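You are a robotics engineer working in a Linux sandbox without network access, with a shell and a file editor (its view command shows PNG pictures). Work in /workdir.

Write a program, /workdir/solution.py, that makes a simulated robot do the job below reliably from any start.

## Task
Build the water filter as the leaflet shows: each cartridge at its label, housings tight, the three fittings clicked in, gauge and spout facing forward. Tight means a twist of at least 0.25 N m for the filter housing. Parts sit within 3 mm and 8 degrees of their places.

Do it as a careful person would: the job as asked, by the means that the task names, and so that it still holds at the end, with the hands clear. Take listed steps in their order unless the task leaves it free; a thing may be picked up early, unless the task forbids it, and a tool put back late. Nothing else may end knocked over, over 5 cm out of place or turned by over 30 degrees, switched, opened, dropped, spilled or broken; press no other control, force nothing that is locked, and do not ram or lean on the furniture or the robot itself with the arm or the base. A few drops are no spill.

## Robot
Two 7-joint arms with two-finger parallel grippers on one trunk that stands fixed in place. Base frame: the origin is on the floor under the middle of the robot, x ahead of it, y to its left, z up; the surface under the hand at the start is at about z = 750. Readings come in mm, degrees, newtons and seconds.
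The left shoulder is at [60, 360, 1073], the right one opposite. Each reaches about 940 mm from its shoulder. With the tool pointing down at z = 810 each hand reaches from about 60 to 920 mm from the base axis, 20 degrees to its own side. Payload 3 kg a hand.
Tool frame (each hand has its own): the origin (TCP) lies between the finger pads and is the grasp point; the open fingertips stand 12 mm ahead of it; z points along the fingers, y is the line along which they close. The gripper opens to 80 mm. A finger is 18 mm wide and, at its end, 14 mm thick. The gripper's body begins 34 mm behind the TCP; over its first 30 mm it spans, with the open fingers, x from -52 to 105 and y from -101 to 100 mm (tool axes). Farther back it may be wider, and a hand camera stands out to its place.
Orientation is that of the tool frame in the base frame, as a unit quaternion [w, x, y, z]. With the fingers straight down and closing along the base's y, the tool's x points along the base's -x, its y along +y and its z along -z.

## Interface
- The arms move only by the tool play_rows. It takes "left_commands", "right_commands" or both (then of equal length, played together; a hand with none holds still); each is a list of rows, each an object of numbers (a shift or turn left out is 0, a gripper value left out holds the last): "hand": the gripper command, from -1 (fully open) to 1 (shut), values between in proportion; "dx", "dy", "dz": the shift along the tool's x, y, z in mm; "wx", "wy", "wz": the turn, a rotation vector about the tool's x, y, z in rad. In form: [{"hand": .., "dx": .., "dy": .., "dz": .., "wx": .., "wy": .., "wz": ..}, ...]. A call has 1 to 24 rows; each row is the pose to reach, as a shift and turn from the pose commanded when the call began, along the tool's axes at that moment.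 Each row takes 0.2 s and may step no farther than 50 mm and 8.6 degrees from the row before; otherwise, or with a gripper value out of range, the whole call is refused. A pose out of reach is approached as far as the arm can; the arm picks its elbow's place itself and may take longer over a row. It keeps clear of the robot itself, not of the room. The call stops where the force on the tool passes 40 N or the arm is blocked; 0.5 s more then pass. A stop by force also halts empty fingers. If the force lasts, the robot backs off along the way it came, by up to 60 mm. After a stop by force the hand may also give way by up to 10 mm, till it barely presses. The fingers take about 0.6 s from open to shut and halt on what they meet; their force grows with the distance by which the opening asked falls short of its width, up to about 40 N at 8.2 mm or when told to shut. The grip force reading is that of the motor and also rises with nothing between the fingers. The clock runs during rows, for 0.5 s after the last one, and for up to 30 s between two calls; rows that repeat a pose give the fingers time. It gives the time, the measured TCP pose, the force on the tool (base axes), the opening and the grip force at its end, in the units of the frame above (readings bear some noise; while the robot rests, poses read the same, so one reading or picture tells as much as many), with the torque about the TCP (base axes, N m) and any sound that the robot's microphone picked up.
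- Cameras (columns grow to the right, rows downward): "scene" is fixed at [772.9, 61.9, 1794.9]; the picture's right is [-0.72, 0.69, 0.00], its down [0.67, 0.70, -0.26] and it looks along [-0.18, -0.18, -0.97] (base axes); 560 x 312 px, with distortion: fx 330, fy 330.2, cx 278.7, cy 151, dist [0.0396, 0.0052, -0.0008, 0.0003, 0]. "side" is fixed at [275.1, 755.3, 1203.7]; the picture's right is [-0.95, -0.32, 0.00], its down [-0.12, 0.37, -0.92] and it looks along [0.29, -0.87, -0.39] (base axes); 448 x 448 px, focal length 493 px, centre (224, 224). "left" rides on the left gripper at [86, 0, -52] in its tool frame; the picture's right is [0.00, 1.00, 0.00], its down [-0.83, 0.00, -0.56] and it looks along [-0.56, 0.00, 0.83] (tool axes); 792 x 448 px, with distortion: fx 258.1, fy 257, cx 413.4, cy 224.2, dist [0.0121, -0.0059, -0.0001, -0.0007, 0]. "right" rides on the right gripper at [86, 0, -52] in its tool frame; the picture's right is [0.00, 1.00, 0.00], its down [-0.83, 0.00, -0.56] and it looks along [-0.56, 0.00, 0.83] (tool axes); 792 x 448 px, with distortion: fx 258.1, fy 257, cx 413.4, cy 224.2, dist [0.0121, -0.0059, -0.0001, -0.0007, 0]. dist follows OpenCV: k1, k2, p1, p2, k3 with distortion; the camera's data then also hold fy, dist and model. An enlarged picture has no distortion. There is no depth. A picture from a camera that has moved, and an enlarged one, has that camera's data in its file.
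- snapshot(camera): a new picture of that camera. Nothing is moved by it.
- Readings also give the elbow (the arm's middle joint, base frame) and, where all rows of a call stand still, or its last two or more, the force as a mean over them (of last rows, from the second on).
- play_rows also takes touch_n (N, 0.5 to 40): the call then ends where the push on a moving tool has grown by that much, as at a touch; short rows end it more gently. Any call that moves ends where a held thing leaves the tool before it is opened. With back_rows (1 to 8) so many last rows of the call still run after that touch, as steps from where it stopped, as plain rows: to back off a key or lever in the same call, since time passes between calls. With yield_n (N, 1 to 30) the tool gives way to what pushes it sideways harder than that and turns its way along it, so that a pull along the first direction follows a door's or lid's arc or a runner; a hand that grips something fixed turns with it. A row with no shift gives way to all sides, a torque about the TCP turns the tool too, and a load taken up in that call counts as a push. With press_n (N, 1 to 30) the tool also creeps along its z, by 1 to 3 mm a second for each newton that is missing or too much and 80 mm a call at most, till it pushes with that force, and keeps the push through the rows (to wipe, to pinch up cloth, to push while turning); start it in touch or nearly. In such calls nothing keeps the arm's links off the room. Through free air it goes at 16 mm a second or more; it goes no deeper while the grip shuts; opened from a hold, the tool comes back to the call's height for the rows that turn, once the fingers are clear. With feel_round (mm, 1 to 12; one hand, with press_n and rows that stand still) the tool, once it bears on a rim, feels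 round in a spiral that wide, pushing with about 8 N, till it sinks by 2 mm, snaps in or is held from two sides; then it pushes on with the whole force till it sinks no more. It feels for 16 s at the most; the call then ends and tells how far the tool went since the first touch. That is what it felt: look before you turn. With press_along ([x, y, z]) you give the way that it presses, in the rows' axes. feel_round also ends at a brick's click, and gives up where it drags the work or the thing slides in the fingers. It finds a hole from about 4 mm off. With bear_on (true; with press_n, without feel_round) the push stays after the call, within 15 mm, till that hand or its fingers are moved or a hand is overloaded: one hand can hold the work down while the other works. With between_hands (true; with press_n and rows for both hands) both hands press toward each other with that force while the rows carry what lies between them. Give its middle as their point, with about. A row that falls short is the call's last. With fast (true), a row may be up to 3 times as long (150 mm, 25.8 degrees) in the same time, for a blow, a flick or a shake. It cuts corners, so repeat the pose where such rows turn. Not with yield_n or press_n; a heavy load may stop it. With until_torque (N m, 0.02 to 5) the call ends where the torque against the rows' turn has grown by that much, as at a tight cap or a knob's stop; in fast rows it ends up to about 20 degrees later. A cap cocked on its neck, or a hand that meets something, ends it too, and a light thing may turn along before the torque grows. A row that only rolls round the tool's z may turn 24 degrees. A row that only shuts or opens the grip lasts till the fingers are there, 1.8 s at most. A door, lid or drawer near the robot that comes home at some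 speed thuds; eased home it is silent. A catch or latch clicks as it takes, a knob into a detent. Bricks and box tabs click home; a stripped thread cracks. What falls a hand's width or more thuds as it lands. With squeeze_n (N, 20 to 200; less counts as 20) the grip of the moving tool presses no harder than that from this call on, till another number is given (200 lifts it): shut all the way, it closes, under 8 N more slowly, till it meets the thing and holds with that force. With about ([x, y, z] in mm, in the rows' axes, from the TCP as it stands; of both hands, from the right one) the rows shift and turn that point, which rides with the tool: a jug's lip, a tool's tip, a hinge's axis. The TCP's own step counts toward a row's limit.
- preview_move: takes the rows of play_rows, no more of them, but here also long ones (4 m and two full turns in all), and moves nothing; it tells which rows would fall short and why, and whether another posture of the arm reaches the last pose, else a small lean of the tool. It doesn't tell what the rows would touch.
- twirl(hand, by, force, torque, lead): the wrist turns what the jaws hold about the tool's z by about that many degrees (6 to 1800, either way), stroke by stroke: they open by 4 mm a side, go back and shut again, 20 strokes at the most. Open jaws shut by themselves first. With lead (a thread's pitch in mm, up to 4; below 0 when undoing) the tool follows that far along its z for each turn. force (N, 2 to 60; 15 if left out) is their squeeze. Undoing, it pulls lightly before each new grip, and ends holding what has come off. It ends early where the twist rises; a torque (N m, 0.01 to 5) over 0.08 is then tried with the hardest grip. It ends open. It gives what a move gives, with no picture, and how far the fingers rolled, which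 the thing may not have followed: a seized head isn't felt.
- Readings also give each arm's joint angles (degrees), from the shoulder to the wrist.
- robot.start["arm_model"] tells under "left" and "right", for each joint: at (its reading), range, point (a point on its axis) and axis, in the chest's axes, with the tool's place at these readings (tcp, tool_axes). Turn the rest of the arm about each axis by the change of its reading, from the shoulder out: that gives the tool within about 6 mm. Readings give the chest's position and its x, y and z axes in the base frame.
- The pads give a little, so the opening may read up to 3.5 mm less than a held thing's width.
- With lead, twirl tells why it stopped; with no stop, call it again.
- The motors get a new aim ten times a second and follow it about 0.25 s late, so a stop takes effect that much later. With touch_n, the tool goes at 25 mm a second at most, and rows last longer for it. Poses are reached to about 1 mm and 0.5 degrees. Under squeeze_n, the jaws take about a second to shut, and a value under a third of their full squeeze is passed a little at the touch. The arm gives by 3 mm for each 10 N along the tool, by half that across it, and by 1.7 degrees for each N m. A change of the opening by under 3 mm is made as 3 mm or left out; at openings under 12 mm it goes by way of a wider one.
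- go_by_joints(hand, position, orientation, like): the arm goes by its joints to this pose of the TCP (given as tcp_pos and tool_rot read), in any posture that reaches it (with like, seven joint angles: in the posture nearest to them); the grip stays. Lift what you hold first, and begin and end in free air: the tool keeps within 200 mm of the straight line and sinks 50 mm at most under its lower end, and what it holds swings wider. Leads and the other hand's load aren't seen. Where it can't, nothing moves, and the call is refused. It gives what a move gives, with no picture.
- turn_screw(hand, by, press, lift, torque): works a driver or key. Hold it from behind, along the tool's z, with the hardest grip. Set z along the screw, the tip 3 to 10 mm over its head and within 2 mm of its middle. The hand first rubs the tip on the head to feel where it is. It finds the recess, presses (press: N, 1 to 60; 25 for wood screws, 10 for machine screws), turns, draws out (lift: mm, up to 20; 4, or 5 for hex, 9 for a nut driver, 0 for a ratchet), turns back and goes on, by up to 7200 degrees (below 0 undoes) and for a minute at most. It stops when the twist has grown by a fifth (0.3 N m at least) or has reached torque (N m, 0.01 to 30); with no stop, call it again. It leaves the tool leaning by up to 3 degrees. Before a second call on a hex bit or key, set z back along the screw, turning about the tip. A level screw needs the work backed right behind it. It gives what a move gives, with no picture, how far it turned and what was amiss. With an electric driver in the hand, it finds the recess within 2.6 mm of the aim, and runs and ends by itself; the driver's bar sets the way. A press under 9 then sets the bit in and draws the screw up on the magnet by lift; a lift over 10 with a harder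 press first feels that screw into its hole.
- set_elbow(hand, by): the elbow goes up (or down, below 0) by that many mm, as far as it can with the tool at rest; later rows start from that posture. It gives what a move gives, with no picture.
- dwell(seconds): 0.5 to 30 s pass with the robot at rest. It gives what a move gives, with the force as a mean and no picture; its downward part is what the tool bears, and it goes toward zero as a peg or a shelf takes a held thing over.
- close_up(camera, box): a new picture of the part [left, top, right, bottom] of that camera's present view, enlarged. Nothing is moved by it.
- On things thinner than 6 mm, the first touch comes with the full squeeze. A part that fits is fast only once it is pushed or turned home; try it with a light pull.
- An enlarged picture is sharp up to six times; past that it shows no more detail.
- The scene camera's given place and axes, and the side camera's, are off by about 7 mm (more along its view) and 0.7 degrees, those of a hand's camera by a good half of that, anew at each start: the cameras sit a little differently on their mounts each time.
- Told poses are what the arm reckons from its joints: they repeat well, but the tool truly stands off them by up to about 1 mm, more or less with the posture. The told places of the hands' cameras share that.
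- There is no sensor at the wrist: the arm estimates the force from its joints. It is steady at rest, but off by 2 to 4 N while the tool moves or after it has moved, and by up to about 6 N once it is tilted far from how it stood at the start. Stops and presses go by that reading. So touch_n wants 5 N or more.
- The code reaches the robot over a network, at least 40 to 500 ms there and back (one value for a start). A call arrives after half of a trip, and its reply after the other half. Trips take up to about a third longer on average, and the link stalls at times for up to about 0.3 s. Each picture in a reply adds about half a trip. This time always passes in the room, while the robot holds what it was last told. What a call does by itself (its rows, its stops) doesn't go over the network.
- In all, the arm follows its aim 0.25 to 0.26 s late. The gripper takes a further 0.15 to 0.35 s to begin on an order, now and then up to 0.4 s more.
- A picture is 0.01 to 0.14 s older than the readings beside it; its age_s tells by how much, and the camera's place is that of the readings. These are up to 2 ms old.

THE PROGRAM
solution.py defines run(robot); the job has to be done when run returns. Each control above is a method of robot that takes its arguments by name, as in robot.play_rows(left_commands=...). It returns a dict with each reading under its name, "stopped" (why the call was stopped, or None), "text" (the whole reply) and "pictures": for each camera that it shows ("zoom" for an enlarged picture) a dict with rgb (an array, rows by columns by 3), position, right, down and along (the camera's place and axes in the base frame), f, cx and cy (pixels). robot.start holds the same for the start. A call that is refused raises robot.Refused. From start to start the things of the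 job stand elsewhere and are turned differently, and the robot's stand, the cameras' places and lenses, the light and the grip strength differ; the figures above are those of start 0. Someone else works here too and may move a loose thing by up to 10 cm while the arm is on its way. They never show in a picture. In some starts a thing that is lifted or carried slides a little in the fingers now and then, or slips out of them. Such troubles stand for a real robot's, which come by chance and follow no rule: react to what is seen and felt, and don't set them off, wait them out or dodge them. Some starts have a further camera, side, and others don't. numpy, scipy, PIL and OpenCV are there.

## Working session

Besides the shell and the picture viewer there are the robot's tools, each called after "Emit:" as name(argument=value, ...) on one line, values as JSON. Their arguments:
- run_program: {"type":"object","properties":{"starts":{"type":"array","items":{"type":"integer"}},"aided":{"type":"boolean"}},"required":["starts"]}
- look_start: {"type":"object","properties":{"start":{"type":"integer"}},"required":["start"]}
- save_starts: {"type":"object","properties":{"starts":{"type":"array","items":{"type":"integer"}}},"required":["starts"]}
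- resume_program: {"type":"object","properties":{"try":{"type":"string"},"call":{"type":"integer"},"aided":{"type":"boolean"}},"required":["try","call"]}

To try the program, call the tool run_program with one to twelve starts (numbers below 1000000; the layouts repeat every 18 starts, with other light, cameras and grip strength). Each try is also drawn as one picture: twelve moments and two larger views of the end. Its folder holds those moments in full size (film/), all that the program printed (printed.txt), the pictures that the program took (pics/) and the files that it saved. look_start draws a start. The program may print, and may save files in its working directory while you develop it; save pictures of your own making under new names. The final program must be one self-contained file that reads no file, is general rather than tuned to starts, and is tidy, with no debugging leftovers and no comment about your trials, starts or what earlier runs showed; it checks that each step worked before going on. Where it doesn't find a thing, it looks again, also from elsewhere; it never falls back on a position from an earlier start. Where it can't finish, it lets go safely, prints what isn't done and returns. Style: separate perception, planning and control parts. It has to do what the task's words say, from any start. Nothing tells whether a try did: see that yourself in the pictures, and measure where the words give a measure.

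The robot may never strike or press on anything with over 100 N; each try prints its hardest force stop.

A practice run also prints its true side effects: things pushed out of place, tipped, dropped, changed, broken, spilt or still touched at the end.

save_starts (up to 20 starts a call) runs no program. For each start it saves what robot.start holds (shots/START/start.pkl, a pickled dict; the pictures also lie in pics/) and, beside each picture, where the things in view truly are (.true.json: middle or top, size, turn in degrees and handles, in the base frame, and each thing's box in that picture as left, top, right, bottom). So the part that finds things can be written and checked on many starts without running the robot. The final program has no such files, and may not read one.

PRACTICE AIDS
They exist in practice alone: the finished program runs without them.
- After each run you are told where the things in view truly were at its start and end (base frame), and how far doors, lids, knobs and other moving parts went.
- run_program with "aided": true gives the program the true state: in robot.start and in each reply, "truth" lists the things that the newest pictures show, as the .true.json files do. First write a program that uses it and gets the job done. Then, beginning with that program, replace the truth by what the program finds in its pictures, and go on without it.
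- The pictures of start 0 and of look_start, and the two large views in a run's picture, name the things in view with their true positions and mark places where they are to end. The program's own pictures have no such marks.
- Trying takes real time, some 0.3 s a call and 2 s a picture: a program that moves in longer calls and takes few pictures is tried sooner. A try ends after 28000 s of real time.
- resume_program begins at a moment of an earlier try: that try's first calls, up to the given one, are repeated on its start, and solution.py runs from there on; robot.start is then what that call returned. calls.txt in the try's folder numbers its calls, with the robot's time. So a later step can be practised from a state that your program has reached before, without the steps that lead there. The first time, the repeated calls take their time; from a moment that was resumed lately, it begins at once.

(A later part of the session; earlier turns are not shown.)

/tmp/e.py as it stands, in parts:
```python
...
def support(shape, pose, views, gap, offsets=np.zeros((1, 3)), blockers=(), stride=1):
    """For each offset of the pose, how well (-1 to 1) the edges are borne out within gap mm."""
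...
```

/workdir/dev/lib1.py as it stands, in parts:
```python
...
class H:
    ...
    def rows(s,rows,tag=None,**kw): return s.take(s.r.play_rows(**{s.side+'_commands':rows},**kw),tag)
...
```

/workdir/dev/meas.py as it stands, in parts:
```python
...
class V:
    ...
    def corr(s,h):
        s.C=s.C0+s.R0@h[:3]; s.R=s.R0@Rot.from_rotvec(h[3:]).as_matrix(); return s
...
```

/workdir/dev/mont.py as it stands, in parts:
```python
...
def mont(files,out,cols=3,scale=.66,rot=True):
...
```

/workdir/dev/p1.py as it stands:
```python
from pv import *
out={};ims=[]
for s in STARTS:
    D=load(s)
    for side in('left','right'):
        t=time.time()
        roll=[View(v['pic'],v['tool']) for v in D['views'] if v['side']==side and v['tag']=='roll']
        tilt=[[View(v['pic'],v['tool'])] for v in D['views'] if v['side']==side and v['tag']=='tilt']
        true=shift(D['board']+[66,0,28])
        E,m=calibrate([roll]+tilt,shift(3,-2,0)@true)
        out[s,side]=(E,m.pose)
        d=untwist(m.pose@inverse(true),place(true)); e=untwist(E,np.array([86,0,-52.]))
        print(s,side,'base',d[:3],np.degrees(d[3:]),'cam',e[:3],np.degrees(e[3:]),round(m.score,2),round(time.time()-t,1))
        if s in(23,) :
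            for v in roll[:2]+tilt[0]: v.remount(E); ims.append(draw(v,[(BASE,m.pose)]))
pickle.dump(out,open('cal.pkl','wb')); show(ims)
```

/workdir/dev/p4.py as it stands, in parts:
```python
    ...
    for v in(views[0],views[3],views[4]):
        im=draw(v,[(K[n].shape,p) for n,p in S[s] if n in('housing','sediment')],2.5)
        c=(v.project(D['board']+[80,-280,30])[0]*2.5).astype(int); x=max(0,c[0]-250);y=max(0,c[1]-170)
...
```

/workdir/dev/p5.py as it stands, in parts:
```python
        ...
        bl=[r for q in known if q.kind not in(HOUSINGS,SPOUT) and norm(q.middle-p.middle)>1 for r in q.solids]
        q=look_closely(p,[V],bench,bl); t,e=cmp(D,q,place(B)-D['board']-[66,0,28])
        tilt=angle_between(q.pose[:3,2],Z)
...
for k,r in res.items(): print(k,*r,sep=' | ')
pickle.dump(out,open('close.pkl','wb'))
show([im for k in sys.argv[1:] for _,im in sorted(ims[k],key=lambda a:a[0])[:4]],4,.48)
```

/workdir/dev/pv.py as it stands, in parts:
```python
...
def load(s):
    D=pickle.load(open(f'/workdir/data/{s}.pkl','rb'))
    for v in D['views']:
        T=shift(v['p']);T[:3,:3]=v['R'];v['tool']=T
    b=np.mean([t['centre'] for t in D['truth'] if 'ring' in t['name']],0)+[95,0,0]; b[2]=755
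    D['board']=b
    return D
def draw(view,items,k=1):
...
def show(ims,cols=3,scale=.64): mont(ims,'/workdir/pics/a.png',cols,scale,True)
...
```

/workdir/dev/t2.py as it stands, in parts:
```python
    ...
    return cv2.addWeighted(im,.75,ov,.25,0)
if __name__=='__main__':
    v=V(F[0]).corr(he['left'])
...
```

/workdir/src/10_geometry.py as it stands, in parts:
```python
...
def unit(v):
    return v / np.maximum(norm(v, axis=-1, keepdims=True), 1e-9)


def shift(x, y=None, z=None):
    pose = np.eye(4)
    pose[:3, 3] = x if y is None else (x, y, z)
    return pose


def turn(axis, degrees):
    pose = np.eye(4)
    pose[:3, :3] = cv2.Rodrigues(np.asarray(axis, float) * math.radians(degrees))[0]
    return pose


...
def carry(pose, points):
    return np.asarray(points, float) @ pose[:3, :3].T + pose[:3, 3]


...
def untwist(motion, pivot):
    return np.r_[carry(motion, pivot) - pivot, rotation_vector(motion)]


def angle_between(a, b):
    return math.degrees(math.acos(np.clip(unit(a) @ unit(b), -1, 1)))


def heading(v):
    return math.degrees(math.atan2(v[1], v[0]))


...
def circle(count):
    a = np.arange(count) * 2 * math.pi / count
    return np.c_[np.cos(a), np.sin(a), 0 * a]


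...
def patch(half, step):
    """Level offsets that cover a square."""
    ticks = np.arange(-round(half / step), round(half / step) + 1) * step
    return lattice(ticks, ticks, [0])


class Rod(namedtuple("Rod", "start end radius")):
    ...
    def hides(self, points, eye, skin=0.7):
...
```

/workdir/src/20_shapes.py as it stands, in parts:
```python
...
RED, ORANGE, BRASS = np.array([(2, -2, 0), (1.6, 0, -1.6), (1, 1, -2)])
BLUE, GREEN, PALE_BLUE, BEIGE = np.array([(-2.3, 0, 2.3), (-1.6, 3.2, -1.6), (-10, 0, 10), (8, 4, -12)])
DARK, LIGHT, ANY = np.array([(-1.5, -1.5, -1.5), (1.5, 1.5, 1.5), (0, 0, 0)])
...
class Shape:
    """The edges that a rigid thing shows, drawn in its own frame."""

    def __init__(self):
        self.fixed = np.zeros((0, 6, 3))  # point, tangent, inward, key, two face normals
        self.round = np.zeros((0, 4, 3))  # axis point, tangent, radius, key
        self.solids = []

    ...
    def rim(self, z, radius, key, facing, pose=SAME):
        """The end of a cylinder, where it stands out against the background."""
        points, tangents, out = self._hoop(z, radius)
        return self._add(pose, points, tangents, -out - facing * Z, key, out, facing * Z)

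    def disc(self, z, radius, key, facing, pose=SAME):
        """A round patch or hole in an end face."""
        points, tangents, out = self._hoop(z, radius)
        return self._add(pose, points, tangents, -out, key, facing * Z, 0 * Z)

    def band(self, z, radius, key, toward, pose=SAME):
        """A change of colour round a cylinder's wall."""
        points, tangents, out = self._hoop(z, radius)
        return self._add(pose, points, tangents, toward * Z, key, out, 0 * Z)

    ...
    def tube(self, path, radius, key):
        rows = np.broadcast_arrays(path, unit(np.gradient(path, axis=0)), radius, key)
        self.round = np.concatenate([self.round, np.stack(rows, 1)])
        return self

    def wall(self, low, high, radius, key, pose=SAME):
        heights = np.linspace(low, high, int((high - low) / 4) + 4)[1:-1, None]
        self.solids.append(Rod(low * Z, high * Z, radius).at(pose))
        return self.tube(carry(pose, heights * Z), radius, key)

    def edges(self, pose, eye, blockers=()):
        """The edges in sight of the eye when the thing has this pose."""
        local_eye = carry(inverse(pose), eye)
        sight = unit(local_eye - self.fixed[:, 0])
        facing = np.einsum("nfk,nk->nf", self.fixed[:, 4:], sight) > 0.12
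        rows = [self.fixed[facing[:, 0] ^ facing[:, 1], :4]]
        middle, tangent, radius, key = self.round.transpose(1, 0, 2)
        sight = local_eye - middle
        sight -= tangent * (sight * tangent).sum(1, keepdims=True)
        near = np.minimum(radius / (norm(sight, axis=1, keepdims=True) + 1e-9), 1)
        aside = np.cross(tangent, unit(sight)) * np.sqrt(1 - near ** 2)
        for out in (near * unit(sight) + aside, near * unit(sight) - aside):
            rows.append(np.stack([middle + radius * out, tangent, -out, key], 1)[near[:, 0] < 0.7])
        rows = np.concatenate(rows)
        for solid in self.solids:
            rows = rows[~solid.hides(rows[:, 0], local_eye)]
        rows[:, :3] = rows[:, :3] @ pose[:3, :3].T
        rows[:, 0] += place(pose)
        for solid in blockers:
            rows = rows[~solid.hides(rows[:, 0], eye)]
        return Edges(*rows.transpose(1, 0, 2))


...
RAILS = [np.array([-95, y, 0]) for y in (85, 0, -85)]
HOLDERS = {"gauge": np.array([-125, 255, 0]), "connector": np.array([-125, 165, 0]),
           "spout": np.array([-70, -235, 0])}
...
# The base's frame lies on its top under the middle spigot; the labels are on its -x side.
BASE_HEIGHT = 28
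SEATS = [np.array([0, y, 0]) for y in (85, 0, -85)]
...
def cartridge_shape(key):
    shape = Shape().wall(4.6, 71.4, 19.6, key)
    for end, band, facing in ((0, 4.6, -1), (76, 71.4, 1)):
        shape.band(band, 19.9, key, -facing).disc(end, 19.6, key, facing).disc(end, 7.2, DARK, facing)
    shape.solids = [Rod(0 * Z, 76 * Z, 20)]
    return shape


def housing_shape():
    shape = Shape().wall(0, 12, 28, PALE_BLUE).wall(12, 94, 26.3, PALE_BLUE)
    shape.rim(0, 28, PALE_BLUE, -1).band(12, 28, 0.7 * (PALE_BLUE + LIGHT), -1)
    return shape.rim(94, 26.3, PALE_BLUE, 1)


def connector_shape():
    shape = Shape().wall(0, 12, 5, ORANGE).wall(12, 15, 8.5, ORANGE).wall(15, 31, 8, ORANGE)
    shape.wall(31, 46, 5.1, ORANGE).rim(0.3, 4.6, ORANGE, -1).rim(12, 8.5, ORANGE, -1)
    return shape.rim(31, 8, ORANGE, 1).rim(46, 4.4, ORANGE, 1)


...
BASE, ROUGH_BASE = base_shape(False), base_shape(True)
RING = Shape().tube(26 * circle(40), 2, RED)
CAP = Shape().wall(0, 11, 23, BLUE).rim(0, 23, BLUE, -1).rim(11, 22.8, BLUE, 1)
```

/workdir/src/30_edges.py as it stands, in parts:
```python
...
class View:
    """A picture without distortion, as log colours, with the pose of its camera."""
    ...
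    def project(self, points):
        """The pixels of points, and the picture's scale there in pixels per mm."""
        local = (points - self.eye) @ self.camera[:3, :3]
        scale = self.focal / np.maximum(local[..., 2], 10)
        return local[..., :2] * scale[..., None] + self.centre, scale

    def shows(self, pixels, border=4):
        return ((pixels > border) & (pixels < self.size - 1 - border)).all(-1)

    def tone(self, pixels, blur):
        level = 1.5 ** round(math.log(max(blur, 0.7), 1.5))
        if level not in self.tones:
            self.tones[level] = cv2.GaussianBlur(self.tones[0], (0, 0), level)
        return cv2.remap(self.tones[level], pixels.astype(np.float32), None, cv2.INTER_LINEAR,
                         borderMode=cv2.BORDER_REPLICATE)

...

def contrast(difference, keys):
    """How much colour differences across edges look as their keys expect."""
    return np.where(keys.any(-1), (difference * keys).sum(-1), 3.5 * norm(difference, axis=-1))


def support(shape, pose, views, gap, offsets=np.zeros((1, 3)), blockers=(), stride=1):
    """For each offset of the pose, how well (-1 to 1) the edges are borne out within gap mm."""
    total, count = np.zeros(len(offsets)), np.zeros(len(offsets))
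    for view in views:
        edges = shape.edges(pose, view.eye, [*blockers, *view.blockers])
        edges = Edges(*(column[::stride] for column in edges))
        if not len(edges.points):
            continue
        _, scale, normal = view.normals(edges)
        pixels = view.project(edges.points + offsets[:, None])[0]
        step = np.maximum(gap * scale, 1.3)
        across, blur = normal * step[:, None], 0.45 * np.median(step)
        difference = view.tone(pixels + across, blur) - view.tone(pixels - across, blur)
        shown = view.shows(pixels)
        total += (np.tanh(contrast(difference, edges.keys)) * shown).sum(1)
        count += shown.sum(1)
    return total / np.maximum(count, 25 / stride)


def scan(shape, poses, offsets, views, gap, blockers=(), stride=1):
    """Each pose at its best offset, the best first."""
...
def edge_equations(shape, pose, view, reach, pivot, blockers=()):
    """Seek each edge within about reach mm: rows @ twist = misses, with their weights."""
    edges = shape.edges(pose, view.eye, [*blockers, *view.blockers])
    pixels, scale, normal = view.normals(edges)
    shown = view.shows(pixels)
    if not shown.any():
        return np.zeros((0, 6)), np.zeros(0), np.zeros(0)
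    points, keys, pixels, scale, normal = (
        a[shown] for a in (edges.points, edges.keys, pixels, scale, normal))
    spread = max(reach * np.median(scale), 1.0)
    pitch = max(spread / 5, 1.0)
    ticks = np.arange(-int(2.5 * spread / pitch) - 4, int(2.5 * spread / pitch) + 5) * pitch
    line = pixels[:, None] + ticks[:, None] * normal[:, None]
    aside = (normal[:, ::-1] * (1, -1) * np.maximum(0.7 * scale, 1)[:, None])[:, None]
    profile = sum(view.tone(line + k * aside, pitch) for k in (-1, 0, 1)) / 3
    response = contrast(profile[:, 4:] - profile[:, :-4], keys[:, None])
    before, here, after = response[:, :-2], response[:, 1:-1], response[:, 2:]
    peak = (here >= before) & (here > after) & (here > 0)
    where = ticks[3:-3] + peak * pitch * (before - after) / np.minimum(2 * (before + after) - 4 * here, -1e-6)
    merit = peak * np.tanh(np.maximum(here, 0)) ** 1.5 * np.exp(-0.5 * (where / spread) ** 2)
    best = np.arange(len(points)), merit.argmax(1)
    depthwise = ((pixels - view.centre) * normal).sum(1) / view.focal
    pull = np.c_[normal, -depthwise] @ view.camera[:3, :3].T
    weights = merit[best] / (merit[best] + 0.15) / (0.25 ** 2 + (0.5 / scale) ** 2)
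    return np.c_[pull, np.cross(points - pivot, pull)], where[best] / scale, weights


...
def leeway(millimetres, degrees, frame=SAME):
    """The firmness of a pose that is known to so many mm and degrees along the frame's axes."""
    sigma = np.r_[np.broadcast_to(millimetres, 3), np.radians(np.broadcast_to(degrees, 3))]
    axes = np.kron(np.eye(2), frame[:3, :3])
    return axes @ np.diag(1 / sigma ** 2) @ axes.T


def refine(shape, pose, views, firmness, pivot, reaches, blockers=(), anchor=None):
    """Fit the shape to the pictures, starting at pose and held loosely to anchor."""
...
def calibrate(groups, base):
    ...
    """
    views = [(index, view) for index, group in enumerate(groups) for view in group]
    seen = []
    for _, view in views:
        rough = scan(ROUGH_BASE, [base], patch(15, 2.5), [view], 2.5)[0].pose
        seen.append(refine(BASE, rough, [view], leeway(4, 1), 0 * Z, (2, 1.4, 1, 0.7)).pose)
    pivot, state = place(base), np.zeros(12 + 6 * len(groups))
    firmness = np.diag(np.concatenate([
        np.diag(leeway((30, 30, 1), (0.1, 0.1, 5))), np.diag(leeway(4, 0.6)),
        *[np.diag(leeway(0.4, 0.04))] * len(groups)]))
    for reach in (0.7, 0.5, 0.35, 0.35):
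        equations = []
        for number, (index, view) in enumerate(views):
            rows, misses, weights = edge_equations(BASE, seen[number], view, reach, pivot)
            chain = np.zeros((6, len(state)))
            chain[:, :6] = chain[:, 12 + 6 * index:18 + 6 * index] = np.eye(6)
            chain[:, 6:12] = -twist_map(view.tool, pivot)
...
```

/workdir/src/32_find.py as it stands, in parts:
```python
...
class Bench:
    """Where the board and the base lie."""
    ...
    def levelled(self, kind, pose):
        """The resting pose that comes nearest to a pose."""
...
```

```bash
cd /workdir/dev && sed -i 's/^BASE_HEIGHT = 28/BASE_HEIGHT = 26/' ../src/20_shapes.py && sed -i 's/leeway((30, 30, 1)/leeway((30, 30, 0.5)/' ../src/30_edges.py && sed -i 's/\[66,0,28\]/[66,0,26]/g' p1.py p3.py p5.py && python p1.py | cut -c1-60 | head -4 && cat > p6.py <<'E'
from pv import *
from scipy.optimize import least_squares
cal=pickle.load(open('cal.pkl','rb')); C=pickle.load(open('close.pkl','rb')); K={k.name:k for k in KINDS}
def study(names,feats,sel=lambda s,p:True,sig=(5,5,.3),ang=(.3,.3,5),reach=.7):
    n=len(feats)*2; H=np.zeros((n,n));g=np.zeros(n); cnt=np.zeros(len(feats))
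    for s,name,v,pose in C:
        if name not in names or not sel(s,pose): continue
        k=K[name]; E,B=cal[s,v['side']]; V=View(v['pic'],v['tool'],E); bench=Bench(shift(load_b(s)),B)
        a=bench.levelled(k,pose)
        if abs(a[2,2]-pose[2,2])>.15 or angle_between(a[:3,2],pose[:3,2])>5: continue
        a=scan(k.shape,[a],patch(4,.5),[V],1)[0].pose
        a=refine(k.shape,a,[V],leeway((5,5,.05),(.1,.1,5)),k.middle,(1,.7,.5)).pose
        R=[];M=[];W=[]
        for i,(nm,f) in enumerate(feats.items()):
            sh=f(k.key); sh.solids=k.shape.solids
            r,m,w=edge_equations(sh,a,V,reach,carry(a,k.middle))
            e=sh.edges(a,V.eye); ok=V.shows(V.project(e.points)[0]); loc=carry(inverse(a),e.points[ok]); rad=unit(loc*[1,1,0])@a[:3,:3].T
            A=np.zeros((len(m),n+6)); A[:,n:]=r; A[:,2*i]=r[:,:3]@a[:3,2]; A[:,2*i+1]=(r[:,:3]*rad).sum(1)
            R.append(A);M.append(m);W.append(w/(1+(m/.8)**2)); cnt[i]+=(w>5).sum()
        R,M,W=map(np.concatenate,(R,M,W))
        A=R.T@(R*W[:,None]); b=R.T@(M*W); A[n:,n:]+=leeway(sig,ang)*30
        Kk=A[:n,n:]@np.linalg.inv(A[n:,n:]); H+=A[:n,:n]-Kk@A[n:,:n]; g+=b[:n]-Kk@b[n:]
    x=np.linalg.solve(H+np.eye(n)*20,g).reshape(-1,2)
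    print(names,*[f'{k} dz{r[0]:+.2f} dr{r[1]:+.2f} n{int(c)}' for k,r,c in zip(feats,x,cnt)],sep=' | ')
_b={}
def load_b(s):
    if s not in _b: _b[s]=load(s)['board']
    return _b[s]
S=Shape
if __name__=='__main__':
  study(['ring'],dict(t=lambda k:S().tube(26*circle(40),2,RED)))
  for nm in('carbon','mineral','sediment'):
    study([nm],dict(wall=lambda k:S().wall(4.6,71.4,19.6,k),lo=lambda k:S().band(4.6,19.9,k,1),hi=lambda k:S().band(71.4,19.9,k,-1),top=lambda k:S().disc(76,19.6,k,1),hole=lambda k:S().disc(76,7.2,DARK,1)))
  study(['cap'],dict(wall=lambda k:S().wall(0,11,23,k),lo=lambda k:S().rim(0,23,k,-1),top=lambda k:S().rim(11,22.8,k,1)))
  hf=dict(collar=lambda k:S().wall(0,12,28,k),wall=lambda k:S().wall(12,94,26.3,k),lo=lambda k:S().rim(0,28,k,-1),band=lambda k:S().band(12,28,.7*(k+LIGHT),-1),top=lambda k:S().rim(94,26.3,k,1))
  study(['housing'],hf,lambda s,p:p[2,2]>.5 and s!=22,reach=1.2); study(['housing'],hf,lambda s,p:p[2,2]<.5 and s not in(18,20,33),reach=1.2)
  study(['connector'],dict(stem=lambda k:S().wall(0,12,5,k),fl=lambda k:S().wall(12,15,8.5,k),body=lambda k:S().wall(15,31,8,k),barb=lambda k:S().wall(31,46,5.1,k),e0=lambda k:S().rim(.3,4.6,k,-1),e12=lambda k:S().rim(12,8.5,k,-1),e31=lambda k:S().rim(31,8,k,1),e46=lambda k:S().rim(46,4.4,k,1)))
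E
python p5.py housing >/dev/null; python p6.py; python - <<'E'
from pv import *
cal=pickle.load(open('cal.pkl','rb')); C=pickle.load(open('close.pkl','rb'))
ims=[]
for s,name,v,pose in C:
    if name=='housing' and s in(20,25): ims.append(v['pic']['rgb'][:,130:660].copy())
show(ims,3,1)
E
```

```text
18 left base [ 0.72 -1.23  0.15] [-0.18  0.01  0.15] cam [ 0
18 right base [ 1.15 -0.19 -0.01] [-0.17  0.   -0.19] cam [ 
20 left base [ 1.81 -1.04 -0.01] [-0.11  0.03  0.01] cam [ 2
20 right base [ 1.18 -1.45  0.07] [-0.14 -0.01 -0.16] cam [ 
['ring'] | t dz+1.33 dr+0.05 n1249
['carbon'] | wall dz+0.00 dr+0.30 n281 | lo dz+0.13 dr-0.08 n95 | hi dz+0.34 dr+0.12 n104 | top dz+0.38 dr+0.24 n262 | hole dz-0.74 dr+0.26 n176
['mineral'] | wall dz+0.00 dr+0.35 n288 | lo dz+0.13 dr-0.16 n87 | hi dz+0.43 dr+0.12 n110 | top dz+0.36 dr+0.18 n244 | hole dz-0.64 dr+0.20 n176
['sediment'] | wall dz+0.00 dr+0.42 n108 | lo dz+0.26 dr+0.18 n35 | hi dz+0.22 dr+0.05 n41 | top dz+0.18 dr+0.36 n86 | hole dz-0.73 dr+0.18 n59
['cap'] | wall dz-0.00 dr-0.01 n128 | lo dz+0.33 dr-0.07 n214 | top dz-0.35 dr+0.26 n441
['housing'] | collar dz-0.00 dr+0.37 n80 | wall dz-0.00 dr+0.38 n344 | lo dz+0.11 dr-0.03 n90 | band dz+0.25 dr-1.15 n33 | top dz-0.54 dr+0.35 n241
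['housing'] | collar dz-0.00 dr+0.08 n46 | wall dz+0.00 dr-0.13 n164 | lo dz-0.48 dr+0.04 n91 | band dz+0.41 dr-0.16 n87 | top dz+0.11 dr-0.35 n76
['connector'] | stem dz-0.00 dr-0.05 n58 | fl dz-0.00 dr-0.04 n24 | body dz-0.00 dr+0.04 n72 | barb dz-0.00 dr+0.02 n58 | e0 dz-0.17 dr-0.17 n54 | e12 dz+0.28 dr-0.30 n56 | e31 dz-0.01 dr-0.16 n48 | e46 dz-0.08 dr-0.10 n58
```

View /workdir/pics/a.png

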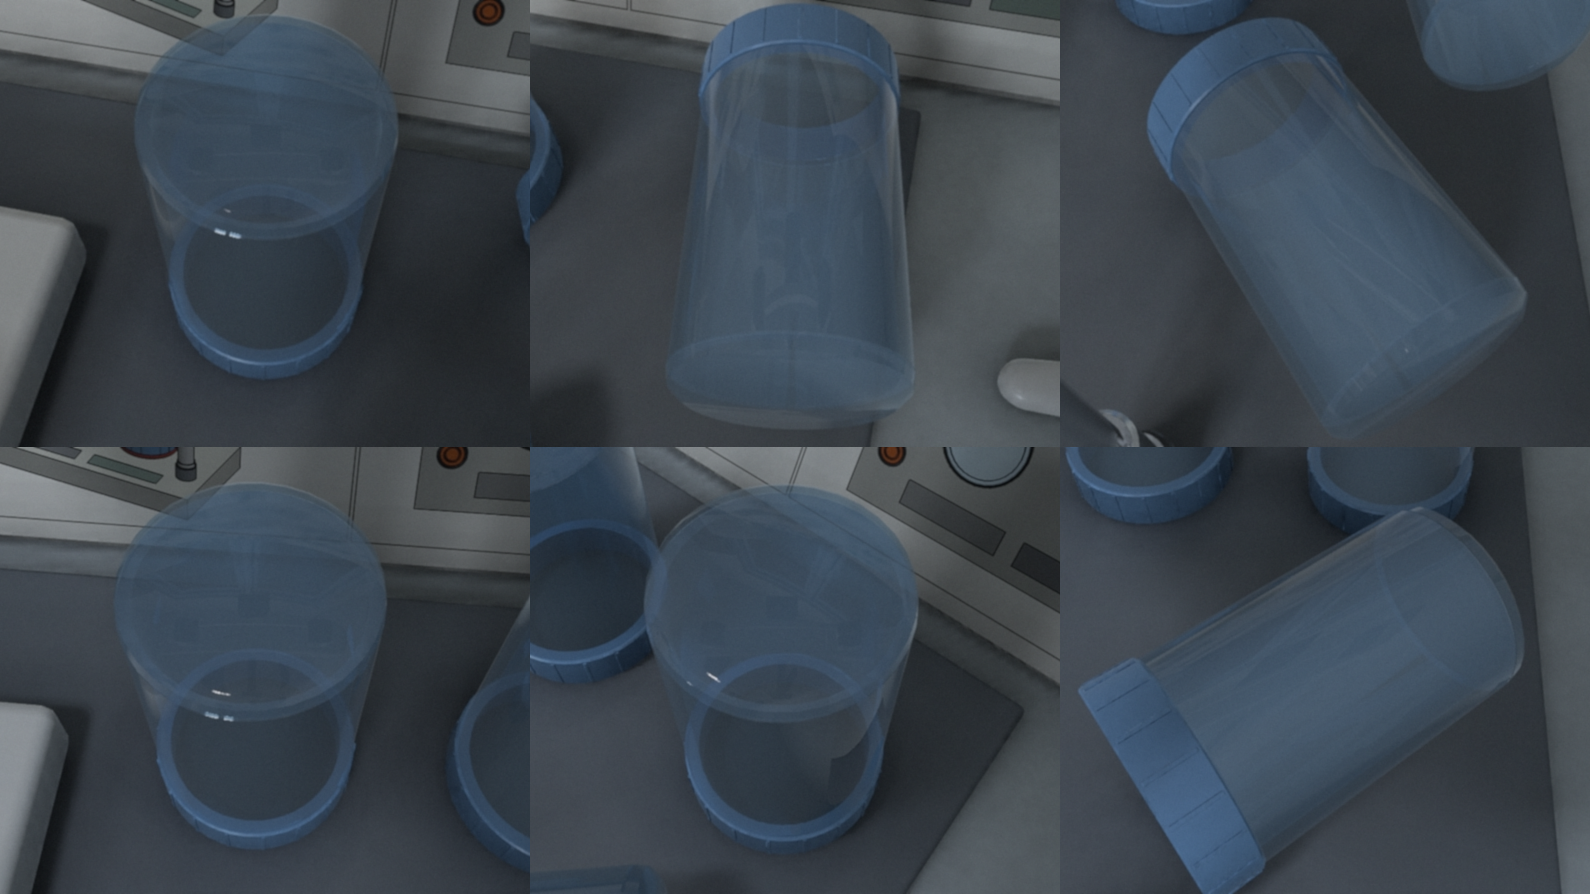

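```bash
cd /workdir/dev && python - <<'E'
s=open('../src/20_shapes.py').read()
a=s.index('def housing_shape');b=s.index('def connector_shape')
s=s[:a]+'''def housing_shape():
    collar = 0.8 * PALE_BLUE + 0.4 * LIGHT
    shape = Shape(clear=True).wall(0, 12, 28.2, PALE_BLUE).wall(12, 94, 26.7, PALE_BLUE)
    shape.rim(0, 28, PALE_BLUE, -1).rim(12, 28, collar, 1).disc(12, 24, -collar, 1)
    return shape.rim(93, 26.6, PALE_BLUE, 1)


'''+s[b:]
s=s.replace("def __init__(self):\n        self.fixed","def __init__(self, clear=False):\n        self.clear = clear\n        self.fixed")
s=s.replace("for solid in self.solids:\n            rows = rows[~solid.hides(rows[:, 0], local_eye)]","for solid in () if self.clear else self.solids:\n            rows = rows[~solid.hides(rows[:, 0], local_eye)]")
s=s.replace("wall(4.6, 71.4, 19.6, key)","wall(4.8, 71.6, 19.95, key)").replace("((0, 4.6, -1), (76, 71.4, 1))","((0, 4.7, -1), (76.3, 71.7, 1))")
s=s.replace("shape.band(band, 19.9, key, -facing).disc(end, 19.6, key, facing).disc(end, 7.2, DARK, facing)","shape.band(band, 20, key, -facing).disc(end, 19.85, key, facing)\n        shape.disc(end - facing, 7.4, DARK, facing)")
s=s.replace("shape.solids = [Rod(0 * Z, 76 * Z, 20)]","shape.solids = [Rod(0.5 * Z, 75.5 * Z, 20)]")
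s=s.replace("rim(0, 23, BLUE, -1).rim(11, 22.8, BLUE, 1)","rim(0.3, 23, BLUE, -1).rim(10.7, 23, BLUE, 1)")
open('../src/20_shapes.py','w').write(s)
E
cat > p7.py <<'E'
from p6 import *
import json
print([t for t in load(18)['truth'] if t['name'] in('spout','pressure gauge','hose connector')])
col=0.8 * PALE_BLUE + 0.4 * LIGHT
def Sc(): return Shape(True)
hf=dict(collar=lambda k:Sc().wall(0,12,28.2,k),wall=lambda k:Sc().wall(12,94,26.7,k),lo=lambda k:Sc().rim(0,28,k,-1),band=lambda k:Sc().rim(12,28,col,1),inner=lambda k:Sc().disc(12,24,-col,1),top=lambda k:Sc().rim(93,26.6,k,1),lid=lambda k:Sc().disc(93,26,k,1))
study(['housing'],hf,lambda s,p:p[2,2]>.5 and s!=22,reach=1.2); study(['housing'],hf,lambda s,p:p[2,2]<.5 and s not in(18,20,33),reach=1.2)
R=[(View(v['pic'],v['tool'],cal[s,v['side']][0]),Bench(shift(load_b(s)),cal[s,v['side']][1]).levelled(RINGS,p)) for s,n,v,p in C if n=='ring']
for Rr,r in((26,2),(26.2,2),(26.4,2),(26.2,2.2),(26.4,2.2),(26.4,2.4)):
    sh=Shape().tube(Rr*circle(40),r,RED); ms=[refine(sh,refine(sh,p,[V],leeway((5,5,.1),.1),0*Z,(2,1,.5)).pose,[V],leeway(5,3),0*Z,(1,.5,.5)) for V,p in R]
    print(Rr,r,np.mean([m.pose[2,3] for m in ms]).round(2),np.std([m.pose[2,3] for m in ms]).round(2),np.mean([support(sh,m.pose,[V],.3)[0] for m,(V,p) in zip(ms,R)]).round(3))
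mont([f'/workdir/runs/004_start2/pics/{n:03d}_zoom.png' for n in(64,70,76,82)],'/workdir/pics/a.png',2,.8,True)
E
python p7.py
```

```text
[{'name': 'hose connector', 'centre': [462.0, 178.0, 763.0], 'size': [17.0, 17.0, 46.0], 'yaw': -89.0, 'tilt': 92, 'foot_top_z': [752.0, 774.0]}, {'name': 'pressure gauge', 'centre': [480.0, 251.0, 763.0], 'size': [38.0, 17.0, 62.0], 'yaw': 67.0, 'tilt': 91, 'foot_top_z': [754.0, 772.0]}, {'name': 'spout', 'centre': [492.0, -270.0, 815.0], 'size': [17.0, 70.0, 120.0], 'yaw': -90.0, 'tilt': 1, 'foot_top_z': [755.0, 876.0]}]
['housing'] | collar dz+0.00 dr+0.55 n80 | wall dz-0.00 dr+0.41 n344 | lo dz-0.08 dr+0.47 n100 | band dz+0.11 dr+0.78 n260 | inner dz+1.18 dr+0.16 n335 | top dz-0.67 dr+0.37 n240 | lid dz-0.44 dr+0.68 n280
['housing'] | collar dz+0.00 dr+0.21 n50 | wall dz+0.00 dr+0.19 n178 | lo dz-0.41 dr+0.14 n91 | band dz+0.28 dr+0.11 n77 | inner dz+0.14 dr+0.32 n38 | top dz+0.01 dr-0.11 n77 | lid dz+0.00 dr+0.00 n0
26 2 767.63 0.21 0.811
26.2 2 766.54 0.23 0.795
26.4 2 765.46 0.25 0.776
26.2 2.2 765.95 0.24 0.883
26.4 2.2 764.79 0.26 0.881
26.4 2.4 764.29 0.25 0.834
```

View /workdir/pics/a.png

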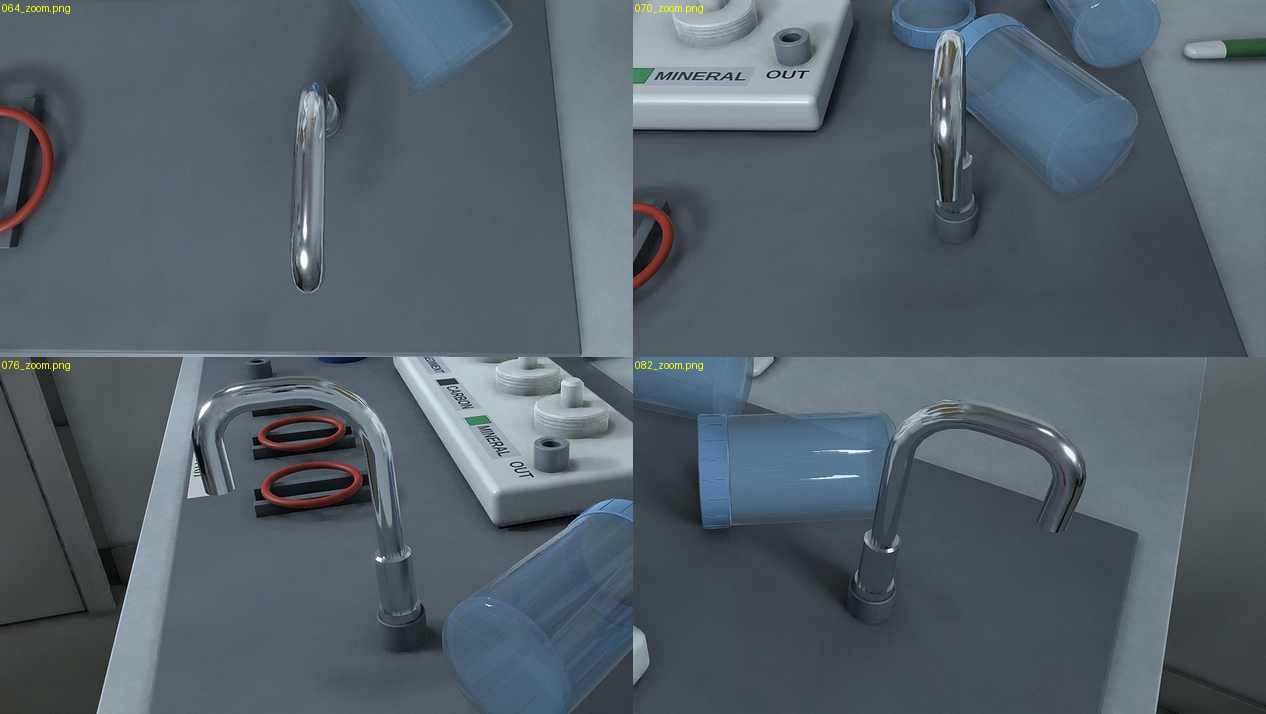

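```bash
cd /workdir/dev && python - <<'E'
s=open('../src/20_shapes.py').read()
s=s.replace("wall(0, 12, 28.2, PALE_BLUE).wall(12, 94, 26.7, PALE_BLUE)","wall(0, 12.3, 28.5, PALE_BLUE).wall(12.3, 94, 27, PALE_BLUE)")
s=s.replace("rim(0, 28, PALE_BLUE, -1).rim(12, 28, collar, 1).disc(12, 24, -collar, 1)","rim(0, 28.3, PALE_BLUE, -1).rim(12.3, 28.4, collar, 1).disc(12.7, 24.2, -collar, 1)").replace("rim(93, 26.6, PALE_BLUE, 1)","rim(92.6, 26.8, PALE_BLUE, 1)")
s=s.replace("tube(26 * circle(40), 2, RED)","tube(26.3 * circle(40), 2.2, RED)")
open('../src/20_shapes.py','w').write(s)
E
cat > p8.py <<'E'
from p6 import *
import json
from scipy.interpolate import CubicSpline
from meas import V as OldV
he=pickle.load(open('he2.pkl','rb'))['right']
sets=[]
vs=[]
for n in(64,70,76,82):
    f=f'/workdir/runs/004_start2/pics/{n:03d}_zoom.png'; o=OldV(f).corr(he)
    vs.append(View(dict(rgb=o.rgb,f=o.f,cx=o.cx+.5,cy=o.cy+.5,position=o.C,right=o.R[:,0],down=o.R[:,1],along=o.R[:,2]),SAME))
sets.append([vs,shift(621,-270,757)])
for s,n,v,p in C:
    if n=='spout': sets.append([[View(v['pic'],v['tool'],cal[s,v['side']][0])],shift(p[0,3],p[1,3],756)@turn(Z,heading(p[:3,0]))])
ctl=np.array([(0,45),(0,60),(0,75),(0,88),(-2,100),(-9,109),(-20,113),(-32,114),(-44,112),(-53,105),(-56,94),(-56,82)],float)
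def path(ctl,n=40):
    d=np.r_[0,np.cumsum(norm(np.diff(ctl,axis=0),axis=1))]; q=CubicSpline(d,ctl)(np.linspace(0,d[-1],n)); return np.c_[q[:,0],0*q[:,0],q[:,1]]
def build(x):
    c=ctl.copy(); t=unit(np.gradient(ctl,axis=0)); c[2:]+=x[:10,None]*(t[:,::-1]*[1,-1])[2:]
    P=path(c); sh=Shape().tube(P,x[10],ANY).wall(17,x[12],x[11],ANY).disc(x[12],x[11],ANY,1)
    sh.solids+=[Rod(a,b,x[10]) for a,b in itertools.pairwise(P[::3])]
    return sh,c
x=np.r_[np.zeros(10),5,7.3,43]
def total(x,gap):
    sh,_=build(x); return sum(support(sh,p,vs,gap)[0]*len(vs)**1.5 for vs,p in sets)
for gap in(1.6,1.2,.9,.7,.5,.4,.4):
    sh,_=build(x)
    for st in sets: st[1]=refine(sh,st[1],st[0],leeway((3,3,.2 if len(st[0])==1 else .7),(1,1,3)),14*Z,(gap,gap*.7),anchor=shift(*st[1][:2,3],756.3)@turn(Z,heading(st[1][:3,0]))).pose
    for i in range(len(x)):
        ds=np.array([-2,-1,-.4,0,.4,1,2])*gap*(.3 if i in(10,11) else 1); x[i]+=ds[np.argmax([total(x+np.eye(len(x))[i]*d,gap) for d in ds])]
    print(gap,round(total(x,gap)/16,3),x[10:])
sh,c=build(x); print(c.round(1).tolist()); print([(round(p[2,3],1),untwist(p,Z)[3:]*57.3) for _,p in sets])
show([draw(v,[(sh,p)])[:,150:650] for vs,p in sets for v in vs][:8],4,.76)
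E
python p8.py
```

```text
1.6 0.771 [ 4.04  8.26 43.64]
1.2 0.786 [ 4.04  8.12 43.64]
0.9 0.782 [ 4.04  7.58 43.28]
0.7 0.778 [ 4.04  7.37 43.56]
0.5 0.748 [ 4.04  7.52 43.76]
0.4 0.727 [ 4.04  7.4  43.76]
0.4 0.723 [ 4.04  7.4  43.92]
[[0.0, 45.0], [0.0, 60.0], [0.8, 75.0], [-1.0, 87.9], [-3.9, 99.2], [-9.9, 107.8], [-20.3, 111.7], [-31.9, 112.5], [-44.0, 112.0], [-55.2, 106.5], [-57.0, 94.1], [-56.2, 82.0]]
[(np.float64(755.8), array([0.52, 0.12, 0.19])), (np.float64(756.3), array([-0.73,  0.85,  1.13])), (np.float64(756.3), array([-0.11,  1.2 , -0.31])), (np.float64(756.3), array([-0.87,  0.35,  1.25])), (np.float64(756.3), array([ 0.09,  0.9 , -0.42])), (np.float64(756.3), array([ 0.37,  0.99, -0.76])), (np.float64(756.3), array([ 0.37, -0.64, -1.1 ])), (np.float64(756.4), array([ 0.16,  1.34, -0.14])), (np.float64(756.3), array([-0.46,  0.81,  0.77]))]
```

View /workdir/pics/a.png

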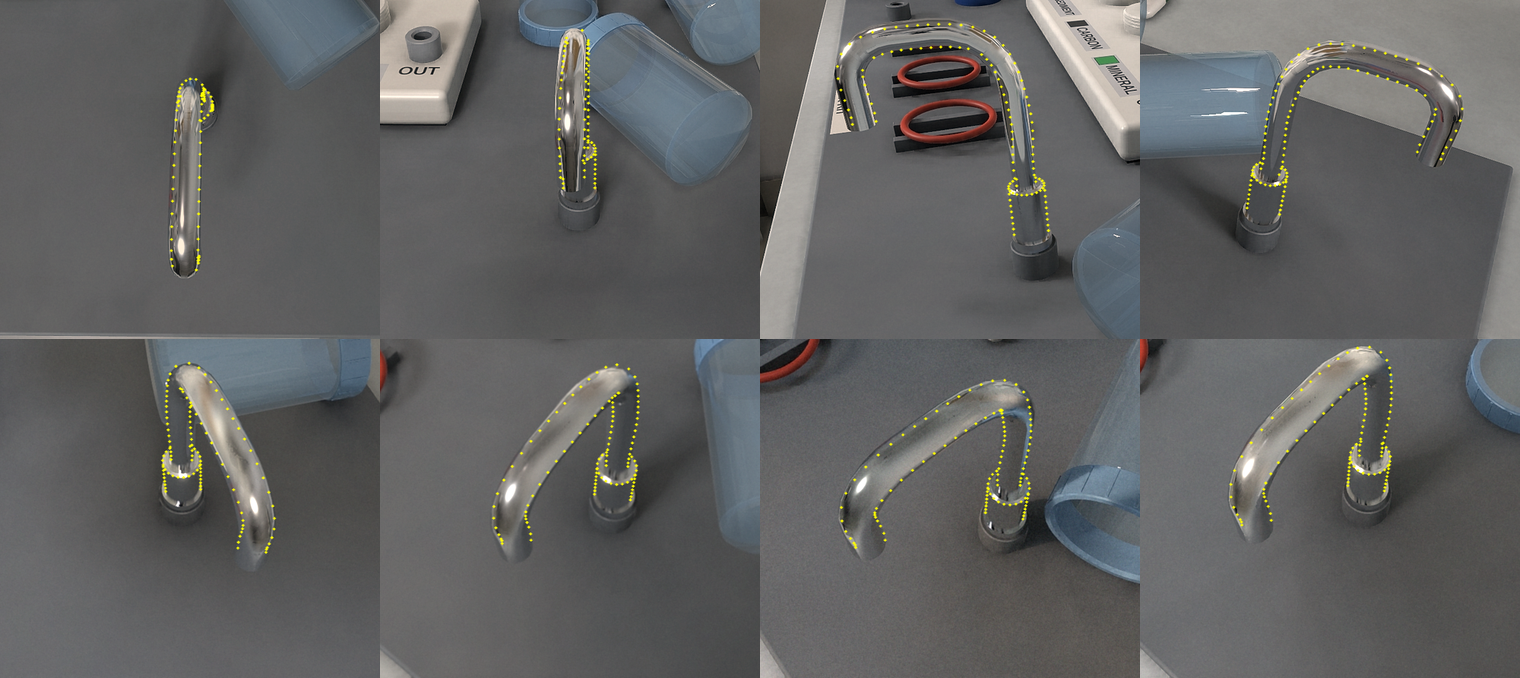

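```bash
cd /workdir/dev && python - <<'E'
s=open('../src/30_edges.py').read()
a=s.index('def contrast');b=s.index('def support')
s=s[:a]+'''def contrast(inside, outside, beyond, keys):
    """How much the colours across edges look as their keys expect.

    An edge of no set colour, such as chrome's, counts where it is the last before a calm ground.
    """
    stands_out = 5 * norm(inside - outside, axis=-1) / (1 + (norm(outside - beyond, axis=-1) / 0.15) ** 2)
    return np.where(keys.any(-1), ((inside - outside) * keys).sum(-1), stands_out)


'''+s[b:]
s=s.replace('''        difference = view.tone(pixels + across, blur) - view.tone(pixels - across, blur)
''','''        tones = [view.tone(pixels + k * across, blur) for k in (1, -1, -3)]
''').replace("contrast(difference, edges.keys)","contrast(*tones, edges.keys)")
s=s.replace('''    ticks = np.arange(-int(2.5 * spread / pitch) - 4, int(2.5 * spread / pitch) + 5) * pitch
''','''    span, ground = int(2.5 * spread / pitch) + 4, max(3, round(1.3 * np.median(scale) / pitch))
    ticks = np.arange(-span - ground, span + 1) * pitch
''').replace("contrast(profile[:, 4:] - profile[:, :-4], keys[:, None])","contrast(profile[:, ground + 4:], profile[:, ground:-4], profile[:, :-ground - 4], keys[:, None])").replace("where = ticks[3:-3]","where = ticks[ground + 3:-3]")
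open('../src/30_edges.py','w').write(s)
s=open('p8.py').read()
s=s.replace("x=np.r_[np.zeros(10),5,7.3,43]","x=np.r_[np.zeros(10),5.3,7.5,43.7]").replace("for gap in(1.6,1.2,.9,.7,.5,.4,.4)","for gap in(1.2,.9,.7,.5,.4,.4,.3)").replace("(.3 if i in(10,11) else 1)","((.3 if gap<.6 else 0) if i in(10,11) else 0 if i in(0,) else 1)")
open('p8.py','w').write(s)
E
python p8.py; python p1.py | cut -c1-100 | head -6;python p8.py > /dev/null
```

```text
1.2 0.649 [ 5.3   7.5  43.22]
0.9 0.642 [ 5.3   7.5  43.22]
0.7 0.64 [ 5.3  7.5 43.5]
0.5 0.625 [ 5.15  7.56 43.7 ]
0.4 0.617 [ 5.1   7.61 43.7 ]
0.4 0.638 [ 5.05  7.61 43.54]
0.3 0.629 [ 4.96  7.57 43.42]
[[0.0, 45.0], [0.0, 60.0], [0.0, 75.0], [-1.2, 87.9], [-3.9, 99.2], [-10.2, 107.3], [-20.1, 112.7], [-32.0, 113.4], [-44.4, 112.8], [-54.5, 106.0], [-57.0, 94.1], [-55.0, 82.0]]
[(np.float64(756.0), array([0.08, 0.15, 0.57])), (np.float64(756.3), array([ 0.11, -0.01, -0.35])), (np.float64(756.3), array([-0.32, -0.19,  0.33])), (np.float64(756.3), array([-0.12, -0.34,  0.06])), (np.float64(756.3), array([-0.19, -0.1 ,  0.32])), (np.float64(756.3), array([ 0.08, -0.27, -0.1 ])), (np.float64(756.3), array([ 0.4 , -0.64, -0.68])), (np.float64(756.3), array([ 0.13, -0.01,  0.1 ])), (np.float64(756.3), array([-0.08, -0.55, -0.05]))]
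18 left base [ 0.81 -1.33  0.08] [-0.09 -0.08  0.18] cam [-0.4  -1.   -0.56] [-0.21  0.21 -0.19] 0.6
18 right base [ 1.22 -0.25  0.05] [-0.1  -0.06 -0.14] cam [ 5.32  6.2  -3.52] [ 0.18 -0.06 -0.1 ] 0.
20 left base [ 1.87 -1.06 -0.03] [-0.06 -0.05  0.09] cam [ 1.76 -0.94 -3.2 ] [ 0.03  0.17 -0.02] 0.6
20 right base [ 1.19 -1.38  0.06] [-0.11 -0.04 -0.11] cam [ 2.01  0.35 -0.25] [-0.08  0.16  0.05] 0.
21 left base [ 0.08 -1.54 -0.04] [-0.03 -0.04 -0.09] cam [-0.47  0.5  -4.66] [-0.08  0.36  0.02] 0.6
21 right base [-0.49  0.82  0.41] [ 0.05 -0.09  0.09] cam [-2.61  0.26  5.05] [ 0.41  0.14 -0.29] 0.
```

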